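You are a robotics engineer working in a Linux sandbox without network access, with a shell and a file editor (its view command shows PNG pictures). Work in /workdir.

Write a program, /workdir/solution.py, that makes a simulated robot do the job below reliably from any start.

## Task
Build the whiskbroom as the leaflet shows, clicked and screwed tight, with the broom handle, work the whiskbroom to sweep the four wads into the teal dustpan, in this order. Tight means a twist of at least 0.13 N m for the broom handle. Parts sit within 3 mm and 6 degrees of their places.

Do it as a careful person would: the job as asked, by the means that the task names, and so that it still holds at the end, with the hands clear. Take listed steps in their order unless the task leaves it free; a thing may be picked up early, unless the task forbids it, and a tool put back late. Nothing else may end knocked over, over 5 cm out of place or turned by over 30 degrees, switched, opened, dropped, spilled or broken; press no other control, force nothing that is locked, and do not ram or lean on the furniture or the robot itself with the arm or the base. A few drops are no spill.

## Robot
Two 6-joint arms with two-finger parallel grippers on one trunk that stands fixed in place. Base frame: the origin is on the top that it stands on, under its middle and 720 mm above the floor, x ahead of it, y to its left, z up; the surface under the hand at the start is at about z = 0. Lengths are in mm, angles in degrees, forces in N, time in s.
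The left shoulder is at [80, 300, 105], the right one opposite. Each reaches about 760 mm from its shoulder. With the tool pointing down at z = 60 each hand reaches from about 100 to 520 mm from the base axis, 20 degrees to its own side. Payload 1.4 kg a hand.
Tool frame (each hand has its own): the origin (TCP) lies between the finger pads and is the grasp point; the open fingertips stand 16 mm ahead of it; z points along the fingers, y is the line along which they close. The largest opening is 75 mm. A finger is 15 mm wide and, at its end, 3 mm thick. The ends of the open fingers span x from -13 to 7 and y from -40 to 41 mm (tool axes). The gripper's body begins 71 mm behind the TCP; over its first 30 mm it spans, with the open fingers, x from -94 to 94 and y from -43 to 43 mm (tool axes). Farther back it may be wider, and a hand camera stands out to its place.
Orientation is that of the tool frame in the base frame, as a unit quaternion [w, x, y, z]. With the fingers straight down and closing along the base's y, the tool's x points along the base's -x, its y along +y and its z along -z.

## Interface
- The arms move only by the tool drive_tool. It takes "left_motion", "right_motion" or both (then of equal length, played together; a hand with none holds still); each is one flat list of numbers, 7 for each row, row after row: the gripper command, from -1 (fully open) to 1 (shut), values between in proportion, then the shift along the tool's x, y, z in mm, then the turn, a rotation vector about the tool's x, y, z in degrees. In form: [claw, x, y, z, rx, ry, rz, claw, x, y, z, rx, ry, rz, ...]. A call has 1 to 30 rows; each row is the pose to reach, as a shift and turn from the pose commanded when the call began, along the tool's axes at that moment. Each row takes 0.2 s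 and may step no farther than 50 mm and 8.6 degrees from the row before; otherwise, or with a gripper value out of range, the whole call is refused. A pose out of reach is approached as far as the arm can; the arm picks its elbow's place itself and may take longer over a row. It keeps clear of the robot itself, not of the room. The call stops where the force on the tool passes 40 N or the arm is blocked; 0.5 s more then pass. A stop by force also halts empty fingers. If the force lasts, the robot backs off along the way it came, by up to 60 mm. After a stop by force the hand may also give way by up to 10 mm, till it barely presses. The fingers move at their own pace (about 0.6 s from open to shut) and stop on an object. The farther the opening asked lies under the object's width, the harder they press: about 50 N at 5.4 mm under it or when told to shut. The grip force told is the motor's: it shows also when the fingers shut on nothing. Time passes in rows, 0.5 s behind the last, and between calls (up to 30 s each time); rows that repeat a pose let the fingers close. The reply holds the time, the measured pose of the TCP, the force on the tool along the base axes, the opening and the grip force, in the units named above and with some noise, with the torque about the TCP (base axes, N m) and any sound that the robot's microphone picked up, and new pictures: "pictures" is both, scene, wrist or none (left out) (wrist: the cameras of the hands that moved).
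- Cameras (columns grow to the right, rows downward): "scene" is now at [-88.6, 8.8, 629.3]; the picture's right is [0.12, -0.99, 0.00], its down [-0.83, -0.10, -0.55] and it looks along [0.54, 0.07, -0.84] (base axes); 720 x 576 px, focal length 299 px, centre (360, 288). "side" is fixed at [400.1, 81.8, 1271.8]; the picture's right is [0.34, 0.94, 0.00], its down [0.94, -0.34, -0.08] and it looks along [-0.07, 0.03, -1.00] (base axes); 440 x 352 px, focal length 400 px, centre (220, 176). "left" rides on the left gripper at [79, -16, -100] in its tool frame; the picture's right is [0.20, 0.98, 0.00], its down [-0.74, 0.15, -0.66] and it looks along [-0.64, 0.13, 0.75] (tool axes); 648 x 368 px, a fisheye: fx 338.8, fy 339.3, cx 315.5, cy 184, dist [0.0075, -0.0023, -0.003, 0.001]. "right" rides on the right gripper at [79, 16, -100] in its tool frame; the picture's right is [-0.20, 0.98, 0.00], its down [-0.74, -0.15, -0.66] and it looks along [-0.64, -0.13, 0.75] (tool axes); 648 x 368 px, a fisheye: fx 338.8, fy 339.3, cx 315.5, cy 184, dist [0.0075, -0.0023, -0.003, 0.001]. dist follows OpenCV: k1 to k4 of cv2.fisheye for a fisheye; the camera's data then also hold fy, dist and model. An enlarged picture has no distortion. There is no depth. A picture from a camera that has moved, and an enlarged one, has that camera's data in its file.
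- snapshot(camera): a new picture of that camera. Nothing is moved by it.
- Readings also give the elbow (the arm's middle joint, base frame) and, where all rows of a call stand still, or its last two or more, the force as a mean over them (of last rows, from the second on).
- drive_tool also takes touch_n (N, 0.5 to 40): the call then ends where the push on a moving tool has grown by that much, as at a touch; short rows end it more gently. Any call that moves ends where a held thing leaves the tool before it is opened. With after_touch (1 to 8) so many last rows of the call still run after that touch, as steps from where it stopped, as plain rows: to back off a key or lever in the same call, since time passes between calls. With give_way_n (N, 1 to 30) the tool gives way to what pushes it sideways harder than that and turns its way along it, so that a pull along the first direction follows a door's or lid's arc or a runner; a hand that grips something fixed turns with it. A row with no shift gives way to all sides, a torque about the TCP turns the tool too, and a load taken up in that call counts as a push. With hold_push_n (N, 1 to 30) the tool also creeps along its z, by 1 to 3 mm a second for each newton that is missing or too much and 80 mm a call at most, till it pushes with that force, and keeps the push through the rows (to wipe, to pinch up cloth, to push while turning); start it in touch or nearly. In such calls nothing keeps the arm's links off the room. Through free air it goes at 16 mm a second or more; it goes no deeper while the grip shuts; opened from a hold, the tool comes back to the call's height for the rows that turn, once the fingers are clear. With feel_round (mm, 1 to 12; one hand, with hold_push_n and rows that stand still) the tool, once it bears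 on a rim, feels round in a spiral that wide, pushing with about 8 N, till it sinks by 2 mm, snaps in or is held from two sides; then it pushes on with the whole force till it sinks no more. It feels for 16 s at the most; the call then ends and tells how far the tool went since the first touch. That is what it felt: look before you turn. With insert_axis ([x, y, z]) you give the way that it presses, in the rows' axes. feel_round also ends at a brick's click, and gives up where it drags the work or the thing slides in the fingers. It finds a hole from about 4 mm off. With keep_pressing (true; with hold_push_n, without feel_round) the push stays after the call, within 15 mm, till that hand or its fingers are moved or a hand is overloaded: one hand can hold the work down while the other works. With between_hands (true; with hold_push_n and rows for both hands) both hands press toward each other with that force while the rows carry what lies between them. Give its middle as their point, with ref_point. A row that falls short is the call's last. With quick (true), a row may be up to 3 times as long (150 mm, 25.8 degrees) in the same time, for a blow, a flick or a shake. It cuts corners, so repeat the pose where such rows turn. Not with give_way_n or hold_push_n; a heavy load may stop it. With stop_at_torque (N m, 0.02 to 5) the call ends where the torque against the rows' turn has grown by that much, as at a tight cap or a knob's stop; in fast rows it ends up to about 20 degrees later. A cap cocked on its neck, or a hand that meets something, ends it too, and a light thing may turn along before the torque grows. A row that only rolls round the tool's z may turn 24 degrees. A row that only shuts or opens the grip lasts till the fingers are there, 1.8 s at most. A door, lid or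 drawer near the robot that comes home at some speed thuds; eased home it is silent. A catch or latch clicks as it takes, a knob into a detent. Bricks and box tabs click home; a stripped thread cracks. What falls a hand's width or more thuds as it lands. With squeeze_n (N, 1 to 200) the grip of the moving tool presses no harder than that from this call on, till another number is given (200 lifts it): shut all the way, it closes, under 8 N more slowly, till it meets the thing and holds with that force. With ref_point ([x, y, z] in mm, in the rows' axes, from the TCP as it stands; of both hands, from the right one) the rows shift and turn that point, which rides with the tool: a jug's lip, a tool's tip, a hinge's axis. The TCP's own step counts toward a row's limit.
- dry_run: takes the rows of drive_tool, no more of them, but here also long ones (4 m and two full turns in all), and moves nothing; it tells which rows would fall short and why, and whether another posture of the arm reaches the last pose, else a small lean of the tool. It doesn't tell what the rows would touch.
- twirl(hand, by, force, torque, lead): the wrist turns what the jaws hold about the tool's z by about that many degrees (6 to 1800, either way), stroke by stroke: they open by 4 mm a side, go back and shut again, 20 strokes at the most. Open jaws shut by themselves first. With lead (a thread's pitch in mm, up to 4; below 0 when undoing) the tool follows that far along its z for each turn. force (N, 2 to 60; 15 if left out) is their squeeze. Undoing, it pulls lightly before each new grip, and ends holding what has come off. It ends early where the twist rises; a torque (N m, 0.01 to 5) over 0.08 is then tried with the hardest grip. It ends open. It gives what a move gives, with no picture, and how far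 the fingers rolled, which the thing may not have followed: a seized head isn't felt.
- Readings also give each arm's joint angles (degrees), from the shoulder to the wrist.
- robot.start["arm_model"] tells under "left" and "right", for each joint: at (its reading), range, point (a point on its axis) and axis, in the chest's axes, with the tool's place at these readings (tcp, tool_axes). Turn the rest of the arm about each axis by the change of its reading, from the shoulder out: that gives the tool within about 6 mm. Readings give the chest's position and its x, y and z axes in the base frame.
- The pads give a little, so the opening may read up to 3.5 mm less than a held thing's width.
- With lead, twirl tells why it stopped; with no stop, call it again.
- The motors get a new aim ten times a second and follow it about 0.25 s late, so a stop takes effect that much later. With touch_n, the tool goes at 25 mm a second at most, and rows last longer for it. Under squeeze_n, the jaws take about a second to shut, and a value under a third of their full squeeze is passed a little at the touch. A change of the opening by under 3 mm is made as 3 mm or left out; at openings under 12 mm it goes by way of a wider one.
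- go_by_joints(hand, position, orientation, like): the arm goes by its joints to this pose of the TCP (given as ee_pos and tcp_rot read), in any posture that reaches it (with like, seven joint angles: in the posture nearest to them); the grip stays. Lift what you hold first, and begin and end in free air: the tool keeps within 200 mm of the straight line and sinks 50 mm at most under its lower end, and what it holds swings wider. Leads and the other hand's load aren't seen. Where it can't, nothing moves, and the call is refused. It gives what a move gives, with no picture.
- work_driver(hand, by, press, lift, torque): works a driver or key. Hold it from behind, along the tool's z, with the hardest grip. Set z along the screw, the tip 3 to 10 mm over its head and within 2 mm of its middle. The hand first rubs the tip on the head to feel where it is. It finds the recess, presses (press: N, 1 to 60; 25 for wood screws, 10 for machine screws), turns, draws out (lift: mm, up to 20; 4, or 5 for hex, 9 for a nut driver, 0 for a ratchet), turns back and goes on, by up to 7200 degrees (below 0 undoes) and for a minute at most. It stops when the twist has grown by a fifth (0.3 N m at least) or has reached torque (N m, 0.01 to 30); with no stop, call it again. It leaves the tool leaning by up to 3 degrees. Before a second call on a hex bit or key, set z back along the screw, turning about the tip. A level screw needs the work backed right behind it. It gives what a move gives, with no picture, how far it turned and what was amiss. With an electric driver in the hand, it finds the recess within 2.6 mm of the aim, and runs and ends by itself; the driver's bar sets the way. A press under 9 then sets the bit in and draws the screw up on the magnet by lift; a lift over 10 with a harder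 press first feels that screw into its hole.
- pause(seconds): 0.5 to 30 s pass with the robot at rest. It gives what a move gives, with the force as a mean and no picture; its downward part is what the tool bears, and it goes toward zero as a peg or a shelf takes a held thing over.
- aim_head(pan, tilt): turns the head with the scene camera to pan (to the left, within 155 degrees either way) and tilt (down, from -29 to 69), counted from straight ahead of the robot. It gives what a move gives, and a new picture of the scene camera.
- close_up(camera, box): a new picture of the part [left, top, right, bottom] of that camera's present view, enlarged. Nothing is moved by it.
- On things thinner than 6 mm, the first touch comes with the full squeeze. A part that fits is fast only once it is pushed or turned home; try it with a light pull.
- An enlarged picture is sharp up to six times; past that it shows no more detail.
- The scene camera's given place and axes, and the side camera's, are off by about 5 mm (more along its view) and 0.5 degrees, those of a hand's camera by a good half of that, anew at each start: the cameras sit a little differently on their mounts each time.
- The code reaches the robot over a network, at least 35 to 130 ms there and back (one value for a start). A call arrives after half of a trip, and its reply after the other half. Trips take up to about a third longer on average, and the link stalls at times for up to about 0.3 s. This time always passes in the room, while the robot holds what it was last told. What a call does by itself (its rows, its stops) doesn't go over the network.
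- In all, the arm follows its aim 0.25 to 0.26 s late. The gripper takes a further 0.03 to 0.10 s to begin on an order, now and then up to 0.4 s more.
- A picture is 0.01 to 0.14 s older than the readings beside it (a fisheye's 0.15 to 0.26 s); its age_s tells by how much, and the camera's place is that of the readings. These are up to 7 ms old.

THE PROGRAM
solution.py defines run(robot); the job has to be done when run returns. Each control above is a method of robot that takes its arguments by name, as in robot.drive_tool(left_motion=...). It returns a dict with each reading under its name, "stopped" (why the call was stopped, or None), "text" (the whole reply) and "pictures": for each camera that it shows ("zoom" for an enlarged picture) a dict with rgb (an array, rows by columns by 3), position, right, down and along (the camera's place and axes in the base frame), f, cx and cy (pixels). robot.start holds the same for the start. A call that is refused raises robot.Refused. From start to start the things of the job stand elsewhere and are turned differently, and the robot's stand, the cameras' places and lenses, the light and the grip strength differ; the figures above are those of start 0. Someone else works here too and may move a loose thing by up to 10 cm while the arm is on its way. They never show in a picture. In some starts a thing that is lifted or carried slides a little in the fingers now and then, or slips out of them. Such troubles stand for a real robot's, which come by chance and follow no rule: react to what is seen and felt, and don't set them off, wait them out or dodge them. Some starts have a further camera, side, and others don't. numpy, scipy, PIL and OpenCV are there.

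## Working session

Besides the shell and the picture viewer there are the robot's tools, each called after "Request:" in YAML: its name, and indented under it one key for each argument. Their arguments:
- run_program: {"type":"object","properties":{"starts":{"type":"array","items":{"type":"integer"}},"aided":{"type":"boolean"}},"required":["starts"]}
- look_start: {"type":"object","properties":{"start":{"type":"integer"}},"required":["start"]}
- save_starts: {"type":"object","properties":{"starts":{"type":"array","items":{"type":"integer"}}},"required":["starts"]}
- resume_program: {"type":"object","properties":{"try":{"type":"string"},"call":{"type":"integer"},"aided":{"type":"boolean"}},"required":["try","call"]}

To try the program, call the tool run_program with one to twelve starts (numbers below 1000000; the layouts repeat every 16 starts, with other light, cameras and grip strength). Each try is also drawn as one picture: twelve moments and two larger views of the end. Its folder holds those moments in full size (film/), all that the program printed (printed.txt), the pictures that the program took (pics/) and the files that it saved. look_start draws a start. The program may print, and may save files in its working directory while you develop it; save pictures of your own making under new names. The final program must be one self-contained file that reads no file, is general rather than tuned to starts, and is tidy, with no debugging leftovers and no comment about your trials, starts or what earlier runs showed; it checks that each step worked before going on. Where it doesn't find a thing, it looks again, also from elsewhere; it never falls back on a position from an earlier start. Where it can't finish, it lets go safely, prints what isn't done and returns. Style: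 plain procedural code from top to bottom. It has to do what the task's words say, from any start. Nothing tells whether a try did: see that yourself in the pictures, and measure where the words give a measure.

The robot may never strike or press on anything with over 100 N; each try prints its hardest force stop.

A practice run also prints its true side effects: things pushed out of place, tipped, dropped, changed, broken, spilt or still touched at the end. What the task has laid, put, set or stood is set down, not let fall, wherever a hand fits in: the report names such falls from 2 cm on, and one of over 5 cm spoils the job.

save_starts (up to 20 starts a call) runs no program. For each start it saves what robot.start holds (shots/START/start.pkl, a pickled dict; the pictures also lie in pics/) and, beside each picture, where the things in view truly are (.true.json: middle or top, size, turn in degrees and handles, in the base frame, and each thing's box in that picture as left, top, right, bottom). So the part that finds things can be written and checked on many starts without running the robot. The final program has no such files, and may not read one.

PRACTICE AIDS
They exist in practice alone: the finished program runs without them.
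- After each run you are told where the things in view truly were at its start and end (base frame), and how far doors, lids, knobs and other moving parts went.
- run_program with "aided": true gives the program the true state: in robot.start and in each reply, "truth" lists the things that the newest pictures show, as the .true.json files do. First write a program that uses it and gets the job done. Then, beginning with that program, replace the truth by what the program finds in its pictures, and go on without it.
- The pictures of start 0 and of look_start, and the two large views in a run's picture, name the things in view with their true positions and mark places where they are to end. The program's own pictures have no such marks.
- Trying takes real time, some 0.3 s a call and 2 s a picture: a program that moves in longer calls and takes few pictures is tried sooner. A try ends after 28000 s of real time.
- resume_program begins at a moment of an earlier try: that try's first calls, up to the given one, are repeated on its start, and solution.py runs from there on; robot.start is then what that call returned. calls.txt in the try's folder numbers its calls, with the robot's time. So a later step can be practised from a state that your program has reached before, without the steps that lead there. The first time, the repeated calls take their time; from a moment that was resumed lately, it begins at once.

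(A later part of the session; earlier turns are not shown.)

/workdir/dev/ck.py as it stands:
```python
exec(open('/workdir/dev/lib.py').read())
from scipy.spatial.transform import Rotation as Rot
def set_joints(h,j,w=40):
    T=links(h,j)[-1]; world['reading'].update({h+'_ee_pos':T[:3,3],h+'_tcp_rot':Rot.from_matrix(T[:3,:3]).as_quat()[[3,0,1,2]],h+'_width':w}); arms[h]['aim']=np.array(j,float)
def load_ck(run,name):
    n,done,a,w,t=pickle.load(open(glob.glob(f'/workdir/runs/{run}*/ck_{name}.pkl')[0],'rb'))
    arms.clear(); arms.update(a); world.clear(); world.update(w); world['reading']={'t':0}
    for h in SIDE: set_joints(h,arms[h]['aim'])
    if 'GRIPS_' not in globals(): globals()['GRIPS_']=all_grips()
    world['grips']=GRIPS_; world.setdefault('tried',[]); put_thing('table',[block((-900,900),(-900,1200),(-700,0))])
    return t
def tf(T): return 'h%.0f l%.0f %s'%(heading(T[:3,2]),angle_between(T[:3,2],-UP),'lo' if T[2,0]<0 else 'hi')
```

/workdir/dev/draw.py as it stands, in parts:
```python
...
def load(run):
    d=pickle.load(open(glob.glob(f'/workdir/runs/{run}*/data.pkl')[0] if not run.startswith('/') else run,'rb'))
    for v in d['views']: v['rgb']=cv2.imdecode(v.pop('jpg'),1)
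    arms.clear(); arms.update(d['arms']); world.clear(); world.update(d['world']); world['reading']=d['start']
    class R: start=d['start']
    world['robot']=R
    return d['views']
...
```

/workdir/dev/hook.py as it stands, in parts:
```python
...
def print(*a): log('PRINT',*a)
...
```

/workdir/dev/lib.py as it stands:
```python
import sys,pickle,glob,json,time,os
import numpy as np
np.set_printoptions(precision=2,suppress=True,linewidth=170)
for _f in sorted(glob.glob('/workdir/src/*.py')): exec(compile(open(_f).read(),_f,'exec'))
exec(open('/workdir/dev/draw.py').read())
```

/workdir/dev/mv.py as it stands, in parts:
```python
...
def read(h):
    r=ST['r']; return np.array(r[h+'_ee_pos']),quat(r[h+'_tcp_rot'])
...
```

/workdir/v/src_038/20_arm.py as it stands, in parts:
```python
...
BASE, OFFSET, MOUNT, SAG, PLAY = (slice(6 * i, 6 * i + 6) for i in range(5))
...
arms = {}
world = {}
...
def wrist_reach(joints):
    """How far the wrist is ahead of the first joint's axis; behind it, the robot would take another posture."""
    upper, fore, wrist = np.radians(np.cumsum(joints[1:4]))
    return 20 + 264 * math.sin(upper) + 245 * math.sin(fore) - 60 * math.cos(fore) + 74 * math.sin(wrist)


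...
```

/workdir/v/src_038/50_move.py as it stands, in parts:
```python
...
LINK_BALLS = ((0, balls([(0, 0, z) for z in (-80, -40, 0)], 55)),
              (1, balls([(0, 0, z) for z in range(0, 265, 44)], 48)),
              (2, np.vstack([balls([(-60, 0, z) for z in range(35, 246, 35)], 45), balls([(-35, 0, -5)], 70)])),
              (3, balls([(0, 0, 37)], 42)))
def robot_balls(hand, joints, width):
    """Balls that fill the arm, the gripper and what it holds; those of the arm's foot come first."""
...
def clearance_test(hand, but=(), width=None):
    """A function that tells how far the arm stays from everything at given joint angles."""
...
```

```bash
cd /workdir && awk -F'[][ ]' '$2>=188 && $2<=260' runs/038_start180/log.txt | cut -c1-170; cat src/20_arm.py
```

```text
[188 t=350 cpu=51] best_pose tuft 3 (array([-29.5, -99.7,   8.3]), 'tilt', 0, 'yaw', -38, np.float64(0.0))
[188 t=350 cpu=51] PRINT the tuft 3 is not where it was seen
[189 t=352 cpu=51] get_clear left None
[190 t=353 cpu=51] get_clear right None
[205 t=374 cpu=56] best_pose tuft 3 (array([-102.2, -126.8,   21.1]), 'tilt', 90, 'yaw', -111, np.float64(0.58))
[205 t=374 cpu=57] best_pose tuft 3 (array([-102. , -126.2,   21.7]), 'tilt', 90, 'yaw', -110, np.float64(0.61))
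[205 t=374 cpu=57] search tuft 3 
[205 t=374 cpu=57] plan_move right tuft 3 ('h-19 l30 lo', np.float64(18.0), array([  0., -64.,  35.]), np.True_)
[214 t=395 cpu=60] best_pose tuft 3 (array([-102.4, -127.5,   21.1]), 'tilt', 89, 'yaw', -111, np.float64(0.72))
[214 t=395 cpu=60] plan_move right tuft 3 ('h-22 l29 lo', np.float64(18.0), array([  0., -64.,  35.]), np.True_)
[220 t=407 cpu=60] settle 1 [-0.5 -0.3 -0.7] [ 0.2  0.3 -0. ]
[221 t=408 cpu=60] take right tuft 3 [39.1, 17.0]
[232 t=436 cpu=65] check_hold [ 0.4  0.4 -2.  -0.  -0.1 -0. ] at [  1.5 -66.7 121.5] share 0.81 [0.8, 0.64]
[237 t=447 cpu=65] settle 4 [-0.   0.2 -0.7] [0. 0. 0.]
[239 t=447 cpu=66] check_hold [-0.3  0.8 -0.6  0.3  0.3 -0.2] at [ -0.3 -63.2 115.7] share 0.80 [0.73, 0.68]
[242 t=451 cpu=66] check_hold [-0.2  0.2  0.2  0.2  0.2 -0.2] at [ -0.8 -63.3  96.5] share 0.80 [0.93, 0.68]
[250 t=472 cpu=66] settle 1 [-1.5  0.  -0.3] [0.  0.2 0. ]
[251 t=476 cpu=66] HEARD snap
[251 t=476 cpu=66] push right True
[253 t=478 cpu=66] CHECKPOINT tuft 3 397 MB 02:03
[254 t=481 cpu=67] plan_move left tuft 4 ('h0 l48 lo', np.float64(24.4), array([ 0., 13., 35.]), np.True_)
[254 t=481 cpu=67] plan_move left tuft 4 ('h0 l48 lo', np.float64(24.4), array([ 0., 13., 35.]), np.True_)
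# ---------------------------------------------------------------- arm model

SIDE = {"left": 1, "right": -1}
OTHER = {"left": "right", "right": "left"}
JOINT_RANGE = np.array([[-148, 173], [-88, 118], [24, 175], [-88, 88], [2, 178], [-118, 118.0]])
WRIST_TO_TOOL = np.array([44, 0, 166.2])
LINK_MASS = (0, 1.47, 0.98, 0.47, 0.4, 0.7)
WEIGHTS = {"broom": (1.5, (0, 0, 115)), "dustpan": (1.0, (30, 0, 15))}
JOINT_LEVER = np.array([8, 8, 7, 5, 4, 2.5])
FRICTION_LAG = np.array([0.2, 0.3, 0.35, 0.55, 0.55, 0.65])
STIFFNESS = np.radians([360, 360, 360, 14.5, 11, 10])
PARKED = {"left": np.array([-35, -12, 87, 60, 90, 0.0]), "right": np.array([-10, 0, 75, 60, 90, 0.0])}

# An arm's calibration: base pose, joint offsets, camera mount, sag per N m, play.
BASE, OFFSET, MOUNT, SAG, PLAY = (slice(6 * i, 6 * i + 6) for i in range(5))
CALIBRATION_GUESS = np.r_[[0] * 18, 0, 0.04, 0.03, 0.27, 0.65, 0, -0.1, -0.05, -0.02, -0.03, -0.03, -0.1]
CALIBRATION_DOUBT = np.r_[45, 40, 6, 0.7, 1, 5, 0.01, 0.7, 1, 4, 3, 4, 4, 2.5, 4, 0.25, 0.25, 0.25,
                          0.001, 0.02, 0.04, 0.1, 0.2, 0.001, [0.04] * 6]

arms = {}
world = {}


def links(hand, joints):
    """The poses of the six links and of the tool by the drawing, in the base frame."""
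    s = SIDE[hand]
    steps = (shift(60, 300 * s, 104.9) @ turn_z(-s * joints[0]),
             shift(20, 0, 0) @ turn_y(joints[1]),
             shift(0, 0, 264) @ turn_y(joints[2]),
             shift(-60, 0, 245) @ turn_y(joints[3]),
             shift(0, 0, 74) @ turn_x(-s * (joints[4] - 90)),
             turn_z(-s * joints[5]),
             shift(WRIST_TO_TOOL))
    poses = [steps[0]]
    for step in steps[1:]:
        poses.append(poses[-1] @ step)
    return poses


def drawn_joints(hand, pose):
    """The joint angles for a tool pose, or an array of poses, in the base frame."""
    s = SIDE[hand]
    r = pose[..., :3, :3]
    x, y, z = np.moveaxis(pose[..., :3, 3] - r @ WRIST_TO_TOOL - (60, 300 * s, 104.9), -1, 0)
    swing = np.arctan2(y, x)
    aside = [np.cos(swing) * r[..., 1, i] - np.sin(swing) * r[..., 0, i] for i in range(3)]
    pitch = np.arctan2(np.cos(swing) * r[..., 0, 2] + np.sin(swing) * r[..., 1, 2], r[..., 2, 2]) % (2 * np.pi)
    out, high = np.hypot(x, y) - 20 - 74 * np.sin(pitch), z - 74 * np.cos(pitch)
    forearm = math.hypot(60, 245)
    bend = np.arccos(np.clip((out ** 2 + high ** 2 - 264 ** 2 - forearm ** 2) / (2 * 264 * forearm), -1, 1))
    shoulder = np.arctan2(out, high) - np.arctan2(forearm * np.sin(bend), 264 + forearm * np.cos(bend))
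    elbow = bend + math.atan2(60, 245)
    return np.degrees(np.stack([-s * swing, shoulder, elbow, pitch - shoulder - elbow,
                                np.pi / 2 + s * np.arcsin(np.clip(aside[2], -1, 1)),
                                -s * np.arctan2(aside[0], aside[1])], -1))


def joint_axes(hand, poses):
    s = SIDE[hand]
    return np.array([-s * poses[0][:3, 2], poses[1][:3, 1], poses[2][:3, 1], poses[3][:3, 1],
                     -s * poses[4][:3, 0], -s * poses[5][:3, 2]])


def load_torques(hand, poses):
    """The torque that the weight of the held thing puts on each joint, in N m."""
    name, in_tool = arms[hand].get("held", ("", None))
    if name not in WEIGHTS:
        return np.zeros(6)
    weight, centre = WEIGHTS[name]
    levers = carry(poses[6] @ in_tool, centre) - np.array([pose[:3, 3] for pose in poses[:6]])
    return (joint_axes(hand, poses) * np.cross(levers, -weight * UP)).sum(1) / 1000


def weight_torques(hand, joints):
    """The torque of the weight of the arm and its load on each joint, in N m."""
    poses = links(hand, joints)
    at = np.array([pose[:3, 3] for pose in poses[:6]])
    centres = np.array([at[0], (at[1] + at[2]) / 2, (at[2] + at[3]) / 2, 0.3 * at[3] + 0.7 * at[4],
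                        carry(poses[5], [0, 0, 10]), carry(poses[5], [5, 0, 90])])
    levers = np.array([LINK_MASS[i:] @ (centres[i:] - at[i]) for i in range(6)])
    return (joint_axes(hand, poses) * np.cross(levers, -9.81 * UP)).sum(1) / 1000 + load_torques(hand, poses)


def base_pose(calibration):
    return nudged(np.eye(4), calibration[BASE])


def true_links(hand, joints):
    """Where the links and the tool truly are when the joints read like this."""
    c = arms[hand]["calibration"]
    base = base_pose(c)
    return [base @ pose for pose in links(hand, joints + c[OFFSET] + c[SAG] * weight_torques(hand, joints))]


def lead_for(hand, joints, point, force, torque=(0, 0, 0)):
    """How far each joint's aim must lead for the tool to bear with a force at a point and with a torque."""
    poses = true_links(hand, joints)
    levers = (point - np.array([pose[:3, 3] for pose in poses[:6]])) / 1000
    torques = (joint_axes(hand, poses) * (np.cross(levers, force) + torque)).sum(1)
    return torques * (1 / STIFFNESS + arms[hand]["calibration"][SAG])


def tool_at(hand, joints):
    return true_links(hand, joints)[-1]


def rough_joints(hand, poses):
    """The joint readings for tool poses if the arm did not sag."""
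    c = arms[hand]["calibration"]
    return drawn_joints(hand, inverse(base_pose(c)) @ poses) - c[OFFSET]


def joints_for(hand, pose, spare=1.5):
    """The joint readings that truly bring the tool to a pose, or None if it is out of reach."""
    joints = rough_joints(hand, pose)
    if joint_room(joints) < spare - 1:
        return None
    joints = joints - arms[hand]["calibration"][SAG] * weight_torques(hand, joints)
    return joints if joint_room(joints) >= spare else None


def joint_room(joints):
    """How far the nearest joint is from its end stop; a nearly stretched elbow counts as one."""
    return np.minimum(joints - JOINT_RANGE[:, 0], JOINT_RANGE[:, 1] - joints).min(-1)


def ease(joints):
    """Like the joints' room, but the elbow counts by the reach that it has left."""
    left = 129 * (np.cos(np.radians(5.1)) - np.cos(np.radians(joints[..., 2] - 13.8) / 2))
    return np.minimum(joint_room(joints), 2 * left)


def wrist_reach(joints):
    """How far the wrist is ahead of the first joint's axis; behind it, the robot would take another posture."""
    upper, fore, wrist = np.radians(np.cumsum(joints[1:4]))
    return 20 + 264 * math.sin(upper) + 245 * math.sin(fore) - 60 * math.cos(fore) + 74 * math.sin(wrist)


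def read_pose(hand):
    """The tool's pose in the base frame as the motors tell it."""
    reading = world["reading"]
    w, *v = unit(reading[hand + "_tcp_rot"])
    return shift(reading[hand + "_ee_pos"]) @ turn(unit(v) * 2 * math.degrees(math.atan2(length(v), w)))


def read_joints(hand):
    return drawn_joints(hand, read_pose(hand))


def arm_state(hand):
    """The joint readings, the weight on each joint and the side from which each is pulled."""
    joints = read_joints(hand)
    return joints, weight_torques(hand, joints), arms[hand]["pull"]


def note_aim(hand, aim):
    """Keep track of how a new aim takes up first the friction and then the play of each joint."""
    arm = arms[hand]
    ahead = arm["lag"] + aim - arm["aim"]
    arm["aim"], arm["lag"] = aim, np.clip(ahead, -FRICTION_LAG, FRICTION_LAG)
    arm["pull"] = np.clip(arm["pull"] + (ahead - arm["lag"]) / 0.1, -1, 1)


def tool_in_state(hand, state, c):
    joints, torques, pull = state
    return base_pose(c) @ links(hand, joints + c[OFFSET] + c[SAG] * torques + c[PLAY] * pull)[-1]


def camera_mount(hand, c):
    return nudged(arms[hand]["mount"], c[MOUNT])


def tool_now(hand):
    return tool_in_state(hand, arm_state(hand), arms[hand]["calibration"])


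def opening(hand):
    return world["reading"][hand + "_width"]


def recalibrate(hand):
    """Fit the arm's calibration to all camera poses that were measured on the kit."""
    arm = arms[hand]

    def misfit(c):
        mount = camera_mount(hand, c)
        rows = [(c - CALIBRATION_GUESS) / CALIBRATION_DOUBT]
        for state, camera, weight in arm["fixes"]:
            row = weight @ change_between(camera, tool_in_state(hand, state, c) @ mount)
            rows.append(row / (1 + row @ row / 20) ** 0.25)
        if "mount seen" in arm:
            rows.append(arm["mount seen"][1] @ change_between(arm["mount seen"][0], mount))
        return np.concatenate(rows)

    fit = least_squares(misfit, arm["calibration"], x_scale=np.minimum(CALIBRATION_DOUBT, 3), max_nfev=8)
    arm["calibration"], arm["doubt"] = fit.x, np.linalg.inv(fit.jac.T @ fit.jac)


def expected_camera(hand, state):
    """Where the calibration puts the hand's camera, and the covariance of that pose."""
    c = arms[hand]["calibration"]
    cameras = [tool_in_state(hand, state, c + d) @ camera_mount(hand, c + d)
               for d in np.vstack([np.zeros(len(c)), 0.001 * np.eye(len(c))])]
    slopes = np.array([change_between(cameras[0], camera) for camera in cameras[1:]]).T / 0.001
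    return cameras[0], slopes @ arms[hand]["doubt"] @ slopes.T
```

```bash
cd /workdir && cat src/55_grip.py; cat dev/r4.py
```

```text
# ---------------------------------------------------------------- choosing a grip


def hand_balls(width):
    finger = FINGER_SKIN + (0, width / 2, 0)
    return np.vstack([HAND_BALLS, balls(finger, 0), balls(finger * (1, -1, 1), 0)])


def grips(name, twins, firm, weak=(), axis=np.eye(4)):
    """The ways to hold a part, firm ones and such as only carry it, and the turns that leave it looking the same.

    Each kind is the height on the axis that is gripped, how far along the pads that is,
    the width there, the headings from which it may be taken, and a cost.
    """
    solids = placed_planes(PARTS[name]["shape"], np.eye(4))
    options = []
    for kind in [*firm, *weak]:
        height, depth, width, headings, cost = kind
        around = hand_balls(width + 3)
        for toward in headings:
            for lean in range(-132, 133, 3):
                tool = axis @ leaning((0, 0, height), toward, lean) @ shift(0, 0, -depth)
                if (gaps(solids, carry(tool, around[:, :3])) - 1.2 * around[:, 3]).min() > 0:
                    options.append((tool, width, cost + abs(lean) / 40, kind in weak))
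    return {**dict(zip(("tools", "widths", "costs", "weak"), map(np.array, zip(*options)))), "twins": np.array(twins)}


def all_grips():
    half, round_ = [np.eye(4), turn_z(180)], [turn_z(yaw) for yaw in range(0, 360, 10)]

    def flipped(height):
        return round_ + [shift(0, 0, height) @ turn_x(180) @ twin for twin in round_]

    sides = ((24.4, [0]), (18, [90]))
    tuft = grips(TUFTS[0], half, [(92, depth, *side, cost) for side in sides for depth, cost in ((9, 0), (12, 2))],
                 [(60, 11, 21, [0], 4)])
    return {"shoulder": grips("shoulder", half, [(34, 6, 30, [90], 0)], [(68, depth, 10, range(0, 180, 15), cost) for depth, cost in ((7, 3), (11.5, 6))]),
            "collar": grips("collar", flipped(12), [(10.6, 9, 29, [0], 0), (6, 9, 29, [0], 0), (8, 12, 29, [0], 2)]),
            "handle": grips("handle", round_, [(48, 6, 21, [0], 0), (48, 10, 21, [0], 2)]),
            "sleeve": grips("sleeve", flipped(47), [(24, 6, 25.5, [0], 0), (38, 6, 25.5, [0], 0.5), (24, 10, 25.5, [0], 2)]),
            "cap": grips("cap", half, [(10.6, 9, 25, range(0, 180, 10), 0), (6, 10, 25, range(0, 180, 10), 0)]),
            "broom": grips("broom", half, [(170, 6, 21, range(-10, 11, 5), 0)]),
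            "dustpan": grips("dustpan", half[:1], [(way, 6, 26, range(0, 360, 10), way / 20) for way in (22, 40, 60)], axis=PAN_HANDLE),
            **{name: tuft for name in TUFTS}}


FLOORS = ("table", "mat", "holders")
SPARE_WIDTH = 15


def backed(tool, way=35):
    """The pose from which the tool comes to a grip."""
    return shift(way * unit(UP - tool[:3, 2])) @ tool


def station(pose, *moves, weak=0.0, steepest=180):
    """A place for a part, with the motions that the hand must be able to make with it there.

    weak is what a weak grip costs there, and steepest the lean beyond which the tool pushes badly.
    """
    return {"pose": pose, "moves": moves or (shift(0, 0, 40),), "weak": weak, "steepest": steepest}


def hopeful_costs(hand, name, place):
    """What each grip on each twin of the part costs at a station, as far as reach and the ground tell."""
    ways = world["grips"][name]
    tools = place["pose"] @ ways["twins"][:, None] @ ways["tools"]
    joints = rough_joints(hand, tools)
    room = ease(joints)
    ok = room > 2.5
    for move in place["moves"]:
        room[ok] = np.minimum(room[ok], ease(rough_joints(hand, move @ tools[ok])))
        ok = room > 2.5
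    half = np.broadcast_to(ways["widths"], ok.shape)[ok][:, None, None] / 2 + SPARE_WIDTH / 2
    corners = np.array([(x, side * y, z, 0, side) for side in (-1, 1) for x, y, z in ((6.5, 3, 15.5), (-6.5, 3, 15.5), (-94, 25, -51))]
                       + [(*carry(camera_mount(hand, arms[hand]["calibration"]), (0, 0, -10)), 21, 0)])
    points = corners[:, :3] + half * np.outer(corners[:, 4], (0, 1, 0))
    points = points @ tools[ok][:, :3, :3].transpose(0, 2, 1) + tools[ok][:, None, :3, 3]
    floors = [planes for floor in FLOORS for planes in world["things"][floor]["planes"]]
    heights = gaps(floors, points.reshape(-1, 3)).reshape(-1, len(corners)) - corners[:, 3]
    costs = np.full(ok.shape, np.inf)
    costs[ok] = np.where(heights.min(1) > 0, 2 / (heights.min(1).clip(0) + 0.5) + 20 / room[ok] + 12 / (heights[:, 2:].min(1, initial=99, where=corners[2:, 2] < 0).clip(0) + 2)
                         + 10 * np.abs(tools[ok][:, 2, 1]) + np.abs(joints[ok][:, 4] - 90) / 30, np.inf)
    leans = np.degrees(np.arccos(-tools[..., 2, 2].clip(-1, 1)))
    for tool in place.get("tried", ()):
        costs += 3 * (np.abs(tools - tool) < (0.3, 0.3, 0.3, 15)).all((-2, -1))
    return costs + np.where(ways["weak"], place["weak"], 0) + (leans - place["steepest"]).clip(0) / 5


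def crowding(hand, name, place, tool, width):
    """What it costs that other things are near when the tool grips the part at a station."""
    clearance = clearance_test(hand, (name,) + FLOORS[:2], width + SPARE_WIDTH)
    gap = 10.0
    for pose in [tool, backed(tool), backed(tool, 15)] + [move @ tool for move in place["moves"]]:
        joints = joints_for(hand, pose)
        gap = min(gap, -1 if joints is None else clearance(joints))
        if gap < 1:
            return np.inf
    return 10 / gap - 1


def spare_stations(name):
    """Free places where a part can be put down to be taken in another way."""
    part = PARTS[name]
    spots = [] if name == "dustpan" else [(-125, -40, MAT_TOP), (-125, 50, MAT_TOP)]
    if name == "broom":
        spots = [(x, y, MAT_TOP * (y < 300)) for x, y in ((-125, -10), (-150, -10), (-125, -60), (-200, 500))]
    points = skin(part["shape"], 12)
    others = all_solids((name,) + FLOORS)
    places = []
    for rest in part["rests"]:
        upright = rest[2, 2] > 0.99
        if upright and name in TUFTS + ["broom"]:
            continue
        round_ = upright and len(world["grips"][name]["twins"]) > 2
        for spot in spots + [(x, y, HOLDER_TOP) for x, y in HOLDERS[:1] if upright and name == "cap"]:
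            for yaw in range(0, 1 if round_ else 180 if upright else 360, 10 if upright else 30):
                pose = shift(spot) @ turn_z(yaw) @ rest
                if gaps(others, carry(pose, points)).min() > 15:
                    places.append(station(pose))
    return places


def plan_move(hand, name, here, goal):
    """Choose how to take a part and where to bring it: to the goal, or to where it can be taken better.

    Gives the tool's pose for the grip, the width gripped, the part's new pose, whether that is the goal,
    and the cost of the whole way.
    """
    ways = world["grips"][name]
    places = [here, goal]
    costs = np.array([hopeful_costs(hand, name, place) for place in places]) + ways["costs"] / 2
    best, checked, spares = costs.min(1), set(), None
    for _ in range(3000):
        to_go, take_up = [best[1]], []
        for _ in range(3 * (len(places) > 2)):
            take_up.append(best[2:] + to_go[-1])
            to_go.append((best[2:] + take_up[-1].min(1)[:, None]).min(0) + 8)
        totals = best[0] + np.array(to_go)
        if totals.min() > 22 and spares is None:
            spares = spare_stations(name)
            places += spares
            costs = np.array([*costs, *(hopeful_costs(hand, name, place) + ways["costs"] / 2 for place in spares)])
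            best = costs.min(1)
            continue
        if totals.min() == np.inf:
            break
        regrips, grip = np.unravel_index(totals.argmin(), totals.shape)
        chain = [(0, grip)]
        for later in take_up[:regrips][::-1]:
            via = (best[2:, grip] + later.min(1)).argmin()
            chain += [(via + 2, grip), (via + 2, later[via].argmin())]
            grip = chain[-1][1]
        chain = [(i, costs[i, :, grip].argmin(), grip) for i, grip in chain + [(1, grip)]]
        tools = [places[i]["pose"] @ ways["twins"][twin] @ ways["tools"][grip] for i, twin, grip in chain]
        if checked.issuperset(chain):
            return tools[0], ways["widths"][chain[0][2]], tools[1] @ inverse(tools[0]) @ here["pose"], regrips == 0, totals.min()
        for (i, twin, grip), tool in zip(chain, tools):
            if (i, twin, grip) not in checked:
                checked.add((i, twin, grip))
                costs[i, twin, grip] += crowding(hand, name, places[i], tool, ways["widths"][grip])
                best[i, grip] = costs[i, :, grip].min()
    raise Trouble(f"the {hand} hand found no way to take the {name}")


def lifting_station(name):
    """The station where a part is now; grips that were tried there before cost more."""
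    return {**station(pose_of(name), shift(0, 0, 100 if name == "broom" else 45)), "tried": world["tried"]}


def effort(hand, name, goal):
    """What it would cost a hand to bring a part to its station; infinite if it cannot."""
    try:
        return plan_move(hand, name, lifting_station(name), goal)[-1]
    except Trouble:
        return np.inf


# r4 RUN ck a b: motions between calls a and b with clearances
exec(open('dev/ck.py').read())
run,ck,a,b=sys.argv[1],sys.argv[2],int(sys.argv[3]),int(sys.argv[4])
load_ck(run,ck); d=pickle.load(open(glob.glob(f'runs/{run}*/data.pkl')[0],'rb'))
for h,n,aim,row,j,F,M,stop in d['forces']:
    if n<=b: set_joints(h,j,30)
    if a<=n<=b:
        A,B=robot_balls('left',read_joints('left'),30),robot_balls('right',read_joints('right'),30); D=cdist(A[:,:3],B[:,:3])-A[:,3:]-B[:,3]
        T=tool_at(h,j); print(h,n,'aim',aim.round(),'err',(j-aim).round(1),'tool',T[:3,3].round(),tf(T),'F',np.round(F),'arms gap %.0f'%D.min(),np.unravel_index(D.argmin(),D.shape)[0],D.argmin()%len(B),stop and stop[:30])
```

```bash
cd /workdir && python dev/r4.py 038_start180 tuft2 122 160 | cut -c1-200; grep -n "meet the robot\|out of reach" runs/0[23]*/log.txt | cut -c1-210 | head -20; sed -n 128,131p runs/038_start180/calls.txt | cut -c1-300
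```

```text
right 122 aim [ 30.  37.  56.  66.  63. -48.] err [-0.1  0.2  0.1  0.5 -0.5 -0.5] tool [ -3. -43. 138.] h75 l36 lo F [8. 4. 2.] arms gap 394 17 17 None
right 123 aim [ 30.  36.  58.  64.  62. -49.] err [-0.2  0.4 -0.5  0.9 -0.  -0. ] tool [ -1. -45. 132.] h75 l36 lo F [6. 3. 2.] arms gap 395 17 17 None
right 124 aim [ 30.  36.  58.  63.  63. -49.] err [-0.2  0.2 -0.1  0.6  0.1 -0.1] tool [ -2. -43. 132.] h75 l36 lo F [7. 3. 3.] arms gap 394 17 17 None
right 125 aim [ 30.  36.  59.  63.  62. -49.] err [-0.1  0.  -0.2  0.3 -0.  -0. ] tool [ -1. -44. 130.] h75 l36 lo F [2. 1. 3.] arms gap 395 17 17 None
right 126 aim [ 30.  39.  47.  72.  62. -49.] err [-0.1 -0.3  0.3 -0.7  0.1 -0.2] tool [ -1. -43. 159.] h75 l36 lo F [-7. -3. -4.] arms gap 395 17 17 None
right 128 aim [-10.   0.  75.  60.  90.   0.] err [-0.   0.4 -0.3  0.8 -0.5 -0.6] tool [ -69. -392.  294.] h-16 l46 lo F [ 3. -1.  3.] arms gap 446 17 17 None
left 129 aim [-35. -12.  87.  60.  90.   0.] err [ 0.  -0.3  0.5 -0.4  0.4  0.5] tool [-73. 482. 299.] h29 l50 lo F [3. 1. 4.] arms gap 445 17 17 None
left 130 aim [ 23. -58. 148.  43. 114.  16.] err [-3.7  3.2 -4.1  1.8 -2.  -1.6] tool [-169.  282.  150.] h2 l56 lo F [-0.  2.  1.] arms gap 483 19 2 None
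left 133 aim [-35. -12.  87.  60.  90.   0.] err [-1.1 -0.7  0.7 -1.1 -0.4  0.8] tool [-75. 486. 302.] h29 l51 lo F [-2. -2. -5.] arms gap 443 17 17 None
left 135 aim [-35. -12.  87.  60.  90.   0.] err [-0.1  0.2 -0.2 -0.3 -0.3  0.4] tool [-71. 482. 301.] h28 l50 lo F [-2. -1. -4.] arms gap 446 17 17 None
left 136 aim [ 23. -58. 148.  43. 114.  16.] err [-3.7  3.4 -4.3  1.7 -2.  -1.1] tool [-168.  281.  150.] h2 l56 lo F [1. 1. 3.] arms gap 482 19 2 None
left 140 aim [-35. -12.  87.  60.  90.   0.] err [-0.7 -1.   0.9 -1.2  0.   0.8] tool [-75. 484. 303.] h29 l51 lo F [-2. -2. -4.] arms gap 443 17 17 None
left 142 aim [-35. -12.  87.  60.  90.   0.] err [ 0.   0.   0.  -0.5  0.   0.6] tool [-71. 481. 301.] h29 l50 lo F [-4. -2. -4.] arms gap 446 17 17 None
left 143 aim [ 23. -58. 148.  43. 114.  16.] err [-3.6  3.2 -4.1  1.7 -2.  -1.5] tool [-169.  281.  149.] h2 l56 lo F [2. 1. 2.] arms gap 483 19 2 None
left 147 aim [-35. -12.  87.  60.  90.   0.] err [-1.  -0.7  0.8 -1.1 -0.4  0.8] tool [-74. 485. 302.] h29 l51 lo F [-2. -2. -4.] arms gap 443 17 17 None
left 149 aim [-35. -12.  87.  60.  90.   0.] err [-0.1 -0.1  0.2 -0.6 -0.3  0.7] tool [-71. 481. 301.] h28 l51 lo F [-2. -1. -4.] arms gap 445 17 17 None
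left 150 aim [ 23. -58. 148.  43. 114.  16.] err [-3.3  3.1 -3.9  1.7 -1.6 -1.2] tool [-169.  281.  149.] h2 l56 lo F [-0.  0.  3.] arms gap 482 19 2 None
left 154 aim [-35. -12.  87.  60.  90.   0.] err [-0.9 -0.5  0.4 -1.  -0.3  0.8] tool [-74. 485. 303.] h29 l51 lo F [-2. -2. -4.] arms gap 444 17 17 None
left 156 aim [-35. -12.  87.  60.  90.   0.] err [ 0.  -0.1  0.1 -0.7 -0.1  0.7] tool [-71. 481. 302.] h29 l51 lo F [-3. -0. -4.] arms gap 445 17 17 None
left 157 aim [ 23. -58. 148.  43. 114.  16.] err [-4.   3.3 -4.3  1.9 -2.2 -1.6] tool [-169.  282.  150.] h2 l56 lo F [1. 0. 2.] arms gap 483 19 2 None
left 160 aim [-35. -12.  87.  60.  90.   0.] err [-1.  -0.5  0.2 -0.7 -0.1  0.9] tool [-75. 486. 303.] h30 l51 lo F [-2. -2. -4.] arms gap 443 17 17 None
runs/027_start105/log.txt:83:[281 t=445 cpu=45] KEY left hand out of reach, approached as far as the arm can row 18 (row 18: the arm would meet the other arm; short by 17.0 mm and 2.0 degrees)
runs/027_start105/log.txt:85:[290 t=454 cpu=113] KEY right hand out of reach, approached as far as the arm can row 2 (row 2: the arm would meet the other arm; short by 16.0 mm and 3.0 degrees)
runs/034_start0/log.txt:3:[0 t=0 cpu=2] 160 27 [ -0. -44. 137.  60.  90.  -0.] left hand would fall short: row 1 (row 1: the arm would meet the robot's body; short by 12.0 mm and 2.0 degrees; no clear posture r
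runs/034_start0/log.txt:4:[0 t=0 cpu=2] 160 33 [ -0. -50. 140.  57.  90.  -0.] left hand would fall short: row 1 (row 1: the arm would meet the robot's body; short by 22.0 mm and 4.0 degrees; no clear posture r
runs/034_start0/log.txt:5:[0 t=0 cpu=2] 160 39 [ -0. -58. 144.  55.  90.  -0.] left hand would fall short: row 1 (row 1: the arm would meet the robot's body; short by 34.0 mm and 7.0 degrees; no clear posture r
runs/034_start0/log.txt:6:[0 t=0 cpu=2] 160 45 [ -0. -65. 147.  53.  90.  -0.] left hand would fall short: row 1 (row 1: the arm would meet the robot's body; short by 42.0 mm and 9.0 degrees; no clear posture r
runs/034_start0/log.txt:7:[0 t=0 cpu=2] 160 51 [ -0. -73. 151.  51.  90.  -0.] left hand would fall short: row 1 (row 1: the arm would meet the robot's body; short by 51.0 mm and 13.0 degrees; no clear posture 
runs/034_start0/log.txt:8:[0 t=0 cpu=2] 160 57 [ -0. -82. 154.  50.  90.  -0.] left hand would fall short: row 1 (row 1: the arm would meet the robot's body; short by 58.0 mm and 17.0 degrees; no clear posture 
runs/034_start0/log.txt:12:[0 t=0 cpu=2] 180 33 [ -0. -45. 139.  53.  90.  -0.] left hand would fall short: row 1 (row 1: the arm would meet the robot's body; short by 9.0 mm and 2.0 degrees; no clear posture r
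runs/034_start0/log.txt:13:[0 t=0 cpu=2] 180 39 [ -0. -52. 143.  50.  90.  -0.] left hand would fall short: row 1 (row 1: the arm would meet the robot's body; short by 22.0 mm and 5.0 degrees; no clear posture 
runs/034_start0/log.txt:14:[0 t=0 cpu=2] 180 45 [ -0. -60. 147.  47.  90.  -0.] left hand would fall short: row 1 (row 1: the arm would meet the robot's body; short by 31.0 mm and 8.0 degrees; no clear posture 
runs/034_start0/log.txt:15:[0 t=0 cpu=2] 180 51 [ -0. -67. 151.  45.  90.  -0.] left hand would fall short: row 1 (row 1: the arm would meet the robot's body; short by 38.0 mm and 11.0 degrees; no clear posture
runs/034_start0/log.txt:16:[0 t=0 cpu=2] 180 57 [ -0. -75. 155.  43.  90.  -0.] left hand would fall short: row 1 (row 1: the arm would meet the robot's body; short by 43.0 mm and 14.0 degrees; no clear posture
runs/034_start0/log.txt:21:[0 t=0 cpu=2] 200 39 [ -0. -47. 142.  46.  90.  -0.] left hand would fall short: row 1 (row 1: the arm would meet the robot's body; short by 9.0 mm and 2.0 degrees; no clear posture r
runs/034_start0/log.txt:22:[0 t=0 cpu=2] 200 45 [ -0. -54. 147.  42.  90.  -0.] left hand would fall short: row 1 (row 1: the arm would meet the robot's body; short by 19.0 mm and 6.0 degrees; no clear posture 
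runs/034_start0/log.txt:23:[0 t=0 cpu=2] 200 51 [ -0. -61. 151.  39.  90.  -0.] left hand would fall short: row 1 (row 1: the arm would meet the robot's body; short by 24.0 mm and 8.0 degrees; no clear posture 
runs/034_start0/log.txt:24:[0 t=0 cpu=2] 200 57 [ -0. -69. 156.  36.  90.  -0.] left hand would fall short: row 1 (row 1: the arm would meet the robot's body; short by 28.0 mm and 11.0 degrees; no clear posture
runs/036_start128/log.txt:47:[172 t=314 cpu=36] KEY right hand out of reach, approached as far as the arm can row 25 (row 25: the arm would meet the other arm; short by 3.0 mm and 3.0 degrees)
runs/036_start128/log.txt:48:[172 t=314 cpu=36] PRINT the right arm did not get through: right hand out of reach, approached as far as the arm can
runs/036_start128/log.txt:51:[176 t=318 cpu=36] PRINT the right arm did not get through: right hand out of reach, approached as far as the arm can
128 247.4 s drive_tool
129 249.2 s drive_tool
130 251.8 s drive_tool
131 252.8 s pause
```

```bash
cd /workdir && grep -l dry_run dev/*.py; cat $(grep -l dry_run dev/e*.py | tail -1); head -3 runs/034_start0/log.txt | cut -c1-400; cat src/60_start.py
```

```text
dev/e13.py
def experiment(robot):
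    begin(robot)
    back=inverse(read_pose('left')); r=np.random.default_rng(0); out=[]
    arms['left']['calibration'][SAG]=0
    while len(out)<900:
        j=r.uniform((-40,-88,80,0,40,-118),(50,20,174,87,140,118))
        if len(out)%2: j[4]=r.normal(90,12); j[5]=r.normal(0,20)
        own=robot_balls('left',j,40); a,b=own[19:],own[:10]
        g=(cdist(a[:,:3],b[:,:3])-a[:,3:]-b[:,3]).min()
        if not -45<g<12 or (a[:,2]-a[:,3]).min()<5: continue
        T=links('left',j)[-1]; s=back@T
        try: reply=robot.dry_run(left_motion=[0.0,*map(float,s[:3,3]),*map(float,turn_vector(s))])
        except robot.Refused as e: log(e); continue
        out.append((j,g,reply['text']))
    pickle.dump(out,open('self.pkl','wb'))
[0 t=0 cpu=2] 160 15 [ -0. -30. 129.  66.  90.  -0.] every row is in reach
[0 t=0 cpu=2] 160 21 [ -0. -37. 133.  63.  90.  -0.] every row is in reach
[0 t=0 cpu=2] 160 27 [ -0. -44. 137.  60.  90.  -0.] left hand would fall short: row 1 (row 1: the arm would meet the robot's body; short by 12.0 mm and 2.0 degrees; no clear posture reaches the last pose from here; it does with the tool turned by [-9.0, 11.0, -5.0] degrees about the base axes)
# ---------------------------------------------------------------- getting ready

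PARTS_MIDDLE = np.array([-50, -270, 12.0])
LOOSE = ["shoulder", "sleeve", "collar", "cap"]


def begin(robot):
    """Set up what is known of the arms and the room before anything is seen."""
    world.clear()
    world.update({"robot": robot, "reading": robot.start, "things": {}, "margin": 25.0, "built": ["bar"], "heard": "",
                  "last seen": {name: PARTS_MIDDLE for name in PARTS}, "in holder": {"handle", *TUFTS}, "searches": 0,
                  "put on": None, "tried": []})
    for hand in SIDE:
        lens = robot.start["pictures"][hand]
        camera = shift(lens["position"])
        camera[:3, :3] = np.array([lens["right"], lens["down"], lens["along"]]).T
        left, _, right = np.linalg.svd(camera[:3, :3])
        camera[:3, :3] = left @ right
        calibration = CALIBRATION_GUESS.copy()
        calibration[:2] = -415, -30
        arms[hand] = {"calibration": calibration, "aim": read_joints(hand), "lag": np.zeros(6), "pull": np.zeros(6), "claw": -1.0,
                      "fixes": [], "watching": False,
                      "doubt": np.diag(CALIBRATION_DOUBT ** 2), "first": read_joints(hand),
                      "mount": inverse(read_pose(hand)) @ camera, "load": np.zeros((0, 4)),
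                      "lens": (lens["f"], (lens["cx"], lens["cy"]), lens["rgb"].shape[:2])}
    put_thing("table", [block((-900, 900), (-900, 1200), (-700, 0))])
    put_thing("mat", [MAT])
    put_thing("posts", POSTS + [SPARE_PEG])
    put_thing("parts' space", [block((-260, 130), (-410, -110), (0, 130))])
    put_thing("dustpan's space", [block((-220, 330), (320, 720), (0, 80))])
    put_part("bar", np.eye(4))
    put_thing("holders", HOLDER_BLOCKS)
    for name, (x, y) in zip(TUFTS, HOLDERS):
        put_part(name, shift(x, y, MAT_TOP))
    put_part("handle", shift(HANDLE_PEG))
    put_room("left")
    world["grips"] = all_grips()


# Joint angles from which each hand's camera sees the mat and the jig, well above everything.
SURVEY = {"left": [(40, -3, 87, 79, 92, 24), (51, 29, 53, 81, 99, 64), (12, -5, 109, 45, 42, 56),
                   (22, 16, 80, 81, 72, -34), (65, 3, 96, 75, 120, -103), (76, -47, 135, 46, 123, -98)],
          "right": [(53, 9, 79, 78, 93, 32), (44, 31, 48, 80, 95, 80), (-11, -13, 109, 72, 36, 2),
                    (28, 20, 74, 77, 36, -18), (73, 10, 93, 84, 125, -80), (55, -22, 110, 68, 102, -106)]}


def put_room(hand):
    """Note the fixed surroundings and the space behind the jig, which are known from the robot's foot."""
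    base = base_pose(arms[hand]["calibration"])
    first = arms[hand]["first"]
    base[:3, 3] += tool_at(hand, first)[:3, 3] - carry(base, links(hand, first)[-1][:3, 3])
    jig = inverse(base)[0, 3]
    put_thing("room", [block((jig + 290, 900), (-900, 1200), (0, 900)), box(30, 30, 0, 700), box(55, 55, 0, 40)], base)
    put_thing("wall", WALL, base @ shift(0, NEAREST_WALL, 0))
    put_thing("edge's space", [block((-300, 900), (770, 900), (0, 20))], base)
    put_thing("cloth's space", [solid([(jig + x, y, z) for x, z in ((95, 0), (95, 70), (200, 115), (290, 115), (290, 0))
                                       for y in (100, 335)])], base)
    put_thing("leaflet's space", [solid([(x, y, z) for x, z in ((450, 0), (620, 275), (700, 0), (700, 275))
                                         for y in (-480, 110)])], base)


def find_kit(hand):
    """Look at the kit from several sides until the arm knows where it stands."""
    views = []
    for joints in SURVEY[hand]:
        travel(hand, np.array(joints, float))
        rest(hand)
        views.append(take_picture(hand))
        views[-1]["fixed"] = fix_on_kit(views[-1])
    for view in views:
        view["fixed"] = view["fixed"] or fix_on_kit(view)
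    if sum(view["fixed"] for view in views) < 3:
        raise Trouble(f"the {hand} camera did not find the kit")
    learn_grey(hand, [view for view in views if view["fixed"]])
    put_room(hand)
    world["survey"] = views


def rise():
    """Lift both hands out from among the things."""
    for hand in SIDE:
        play(hand, timed(hand, [arms[hand]["aim"], arms[hand]["aim"] - (0, 22, 0, 0, 0, 0)], 0.7))


def park(hand):
    if np.abs(arms[hand]["aim"] - PARKED[hand]).max() > 1:
        travel(hand, PARKED[hand])


def find_loose_parts():
    """Find the leaflet and the parts that lie about."""
    wide = []
    for toward in ((0.3, 0.1, -1), (0.1, -0.6, -1), (0.7, 0.5, -1)):
        go_to_look("right", PARTS_MIDDLE, 250, 330, toward, slack=15)
        wide.append(take_picture("right", PARTS_MIDDLE, 250))
        fix_on_kit(wide[-1])
    find_leaflet(world["survey"] + wide)
    find_wall(wide)
    find_parts(LOOSE, wide, PARTS_MIDDLE, 260)
    world["things"].pop("parts' space", None)
    world["margin"] = 12.0
```

```bash
cd /workdir && ls runs/*/self.pkl; cat > dev/s7.py <<'E'
exec(open('dev/ck.py').read())
load_ck('038_start180','tuft2')
def selfgap(j):
    own=robot_balls('left',j,40); a,b=own[19:],own[:10]
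    D=cdist(a[:,:3],b[:,:3])-a[:,3:]-b[:,3]; return D.min(),np.unravel_index(D.argmin(),D.shape)
n=sum(len(g) for _,g in LINK_BALLS); print(n,arms['left']['calibration'][OFFSET])
j=np.array([23.,-58,148,43,114,16]); print('true',selfgap(j),clearance_test('left',list(world['things'])[1:])(j),wrist_reach(j))
arms['left']['calibration'][OFFSET]=0; arms['left']['calibration'][SAG]=0; print('drawn',selfgap(j))
D=pickle.load(open(glob.glob('runs/*/self.pkl')[-1],'rb'))
G=np.array([selfgap(j)[0] for j,_,_ in D]); bad=np.array(['body' in t and 'no clear posture' in t or 'body' in t for _,_,t in D])
for a in range(-20,14,3):
    m=(G>=a)&(G<a+3); print(a,m.sum(),bad[m].sum())
for (j,_,t),g in zip(D,G):
    if g>0 and 'body' in t: print(j.round(),round(g),round(wrist_reach(j)),selfgap(j)[1],t[50:150])
E
python dev/s7.py
```

```text
runs/035_start0/self.pkl
19 [ 0.   -0.41 -0.67 -4.39  1.3   2.38]
true (np.float64(3.6399899482262725), (np.int64(0), np.int64(3))) 3.6399899482262725 95.23547653452216
drawn (np.float64(-14.543583107815245), (np.int64(0), np.int64(3)))
-20 42 41
-17 51 46
-14 36 30
-11 56 45
-8 39 25
-5 56 32
-2 57 15
1 66 18
4 51 6
7 54 8
10 39 3
13 0 0
[  9. -64. 146.  71.  65.  85.] 3 50 (np.int64(58), np.int64(3)) would meet the robot's body; short by 15.0 mm and 4.0 degrees; no clear posture reaches the last pos
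[-30. -60. 154.  33. 133. -29.] 8 99 (np.int64(0), np.int64(2)) would meet the robot's body; short by 55.0 mm and 11.0 degrees; another posture of the arm reaches t
[ 26. -39. 138.  75. 111.  64.] 6 113 (np.int64(216), np.int64(3)) would meet the robot's body; short by 4.0 mm and 1.0 degrees; no clear posture reaches the last pose
[-31. -56. 158.  67.  42.  42.] 1 67 (np.int64(16), np.int64(3)) would meet the robot's body; short by 11.0 mm and 3.0 degrees; no clear posture reaches the last pos
[ 23. -79. 134.  73.  96.  16.] 1 -15 (np.int64(0), np.int64(5)) would meet the robot's body; short by 30.0 mm and 6.0 degrees; another posture of the arm reaches th
[  -8.  -33.  144.   66.  113. -115.] 8 129 (np.int64(239), np.int64(3)) would meet the robot's body; short by 3.0 mm and 1.0 degrees; no clear posture reaches the last pose
[ 16.  -7. 137.  80.  71.  25.] 4 178 (np.int64(211), np.int64(3)) would meet the robot's body; short by 23.0 mm and 3.0 degrees; no clear posture reaches the last pos
[  9. -69. 132.  81.  83.  12.] 2 8 (np.int64(205), np.int64(3)) would meet the robot's body; short by 6.0 mm and 1.0 degrees; no clear posture reaches the last pose
[ 40. -67. 130.  82.  89.  45.] 12 10 (np.int64(205), np.int64(3)) would meet the robot's body; short by 8.0 mm and 1.0 degrees; no clear posture reaches the last pose
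[ 41. -23. 140.  74.  92.  60.] 3 149 (np.int64(210), np.int64(3)) would meet the robot's body; short by 31.0 mm and 2.0 degrees; no clear posture reaches the last pos
[-40. -26. 148.  45. 112. -27.] 5 161 (np.int64(0), np.int64(3)) would meet the robot's body; short by 59.0 mm and 5.0 degrees; another posture of the arm reaches th
[ 48. -57. 165.  36. 120.  32.] 5 95 (np.int64(0), np.int64(0)) would meet the robot's body; short by 37.0 mm and 7.0 degrees; no clear posture reaches the last pos
[  8. -71. 173.  22.  84.  11.] 0 85 (np.int64(0), np.int64(0)) would meet the robot's body; short by 5.0 mm and 2.0 degrees; no clear posture reaches the last pose
[ 18. -80. 169.  29.  77.  14.] 3 70 (np.int64(0), np.int64(1)) would meet the robot's body; short by 24.0 mm and 7.0 degrees; no clear posture reaches the last pos
[  2. -43. 150.  69. 135. -88.] 3 96 (np.int64(5), np.int64(3)) would meet the robot's body; short by 13.0 mm and 5.0 degrees; no clear posture reaches the last pos
[ -9. -67. 152.  62.  50.  26.] 9 58 (np.int64(20), np.int64(3)) would meet the robot's body; short by 7.0 mm and 2.0 degrees; no clear posture reaches the last pose
[ 34. -57. 164.  23.  45.  14.] 6 107 (np.int64(0), np.int64(2)) would meet the robot's body; short by 88.0 mm and 19.0 degrees; another posture of the arm reaches t
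[ 22. -68. 167.  39.  64.  20.] 4 76 (np.int64(0), np.int64(1)) would meet the robot's body; short by 80.0 mm and 13.0 degrees; no clear posture reaches the last po
[-35. -73. 169.  38. 117. -33.] 0 71 (np.int64(0), np.int64(1)) would meet the robot's body; short by 129.0 mm and 20.0 degrees; no clear posture reaches the last p
[ -3. -72. 151.  67.  48.  84.] 2 40 (np.int64(8), np.int64(3)) would meet the robot's body; short by 10.0 mm and 3.0 degrees; no clear posture reaches the last pos
[ 48. -50. 140.  72.  81. -47.] 2 86 (np.int64(408), np.int64(3)) would meet the robot's body; short by 14.0 mm and 5.0 degrees; no clear posture reaches the last pos
[ 39. -13. 139.  77.  66. 113.] 3 166 (np.int64(39), np.int64(3)) would meet the robot's body; short by 12.0 mm and 3.0 degrees; no clear posture reaches the last pos
[ 43. -68. 167.  38.  71.  31.] 9 78 (np.int64(24), np.int64(3)) would meet the robot's body; short by 85.0 mm and 13.0 degrees; another posture of the arm reaches t
[ -11.  -48.  146.   73.   67. -114.] 5 87 (np.int64(333), np.int64(3)) would meet the robot's body; short by 14.0 mm and 7.0 degrees; no clear posture reaches the last pos
[ -39.  -83.  153.   61.  123. -102.] 4 24 (np.int64(5), np.int64(3)) would meet the robot's body; short by 19.0 mm and 4.0 degrees; no clear posture reaches the last pos
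[-34. -55. 165.  20.  79. -25.] 11 111 (np.int64(0), np.int64(1)) would meet the robot's body; short by 12.0 mm and 3.0 degrees; no clear posture reaches the last pos
[ 45.  -9. 141.  69.  90.  20.] 1 173 (np.int64(0), np.int64(4)) would meet the robot's body; short by 25.0 mm and 3.0 degrees; no clear posture reaches the last pos
[-36. -35. 155.  70. 136. -36.] 0 97 (np.int64(13), np.int64(3)) would meet the robot's body; short by 129.0 mm and 15.0 degrees; no clear posture reaches the last p
[-26. -67. 138.  81.  92.  80.] 3 24 (np.int64(131), np.int64(3)) would meet the robot's body; short by 17.0 mm and 8.0 degrees; no clear posture reaches the last pos
[ 28. -57. 142.  86. 127. -27.] 8 49 (np.int64(17), np.int64(4)) would meet the robot's body; short by 18.0 mm and 4.0 degrees; no clear posture reaches the last pos
[  -3.  -82.  153.   62.   72. -112.] 4 25 (np.int64(9), np.int64(3)) would meet the robot's body; short by 8.0 mm and 6.0 degrees; no clear posture reaches the last pose
[ 18. -64. 149.  80. 134. -40.] 2 40 (np.int64(9), np.int64(3)) would meet the robot's body; short by 18.0 mm and 4.0 degrees; no clear posture reaches the last pos
[ 13. -50. 154.  53.  90.  57.] 9 99 (np.int64(20), np.int64(3)) would meet the robot's body; short by 7.0 mm and 2.0 degrees; no clear posture reaches the last pose
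[  10.  -67.  156.   61.   65. -102.] 1 58 (np.int64(13), np.int64(3)) would meet the robot's body; short by 9.0 mm and 5.0 degrees; no clear posture reaches the last pose
[ 49. -13. 145.  73. 126. -75.] 10 150 (np.int64(5), np.int64(3)) would meet the robot's body; short by 5.0 mm and 3.0 degrees; no clear posture reaches the last pose
[ 46. -41. 144.  77. 123. -62.] 8 99 (np.int64(277), np.int64(3)) would meet the robot's body; short by 6.0 mm and 4.0 degrees; no clear posture reaches the last pose
[-32.  -6. 144.  80. 123. -23.] 1 156 (np.int64(233), np.int64(4)) would meet the robot's body; short by 72.0 mm and 9.0 degrees; no clear posture reaches the last pos
[-20. -68. 155.  67.  42.  37.] 9 48 (np.int64(16), np.int64(3)) would meet the robot's body; short by 11.0 mm and 3.0 degrees; no clear posture reaches the last pos
[  28.  -30.  140.   85.   49. -104.] 2 119 (np.int64(233), np.int64(3)) would meet the robot's body; short by 27.0 mm and 11.0 degrees; no clear posture reaches the last po
[ -21.  -83.  145.   67.  113. -113.] 2 4 (np.int64(239), np.int64(3)) would meet the robot's body; short by 13.0 mm and 4.0 degrees; no clear posture reaches the last pos
```

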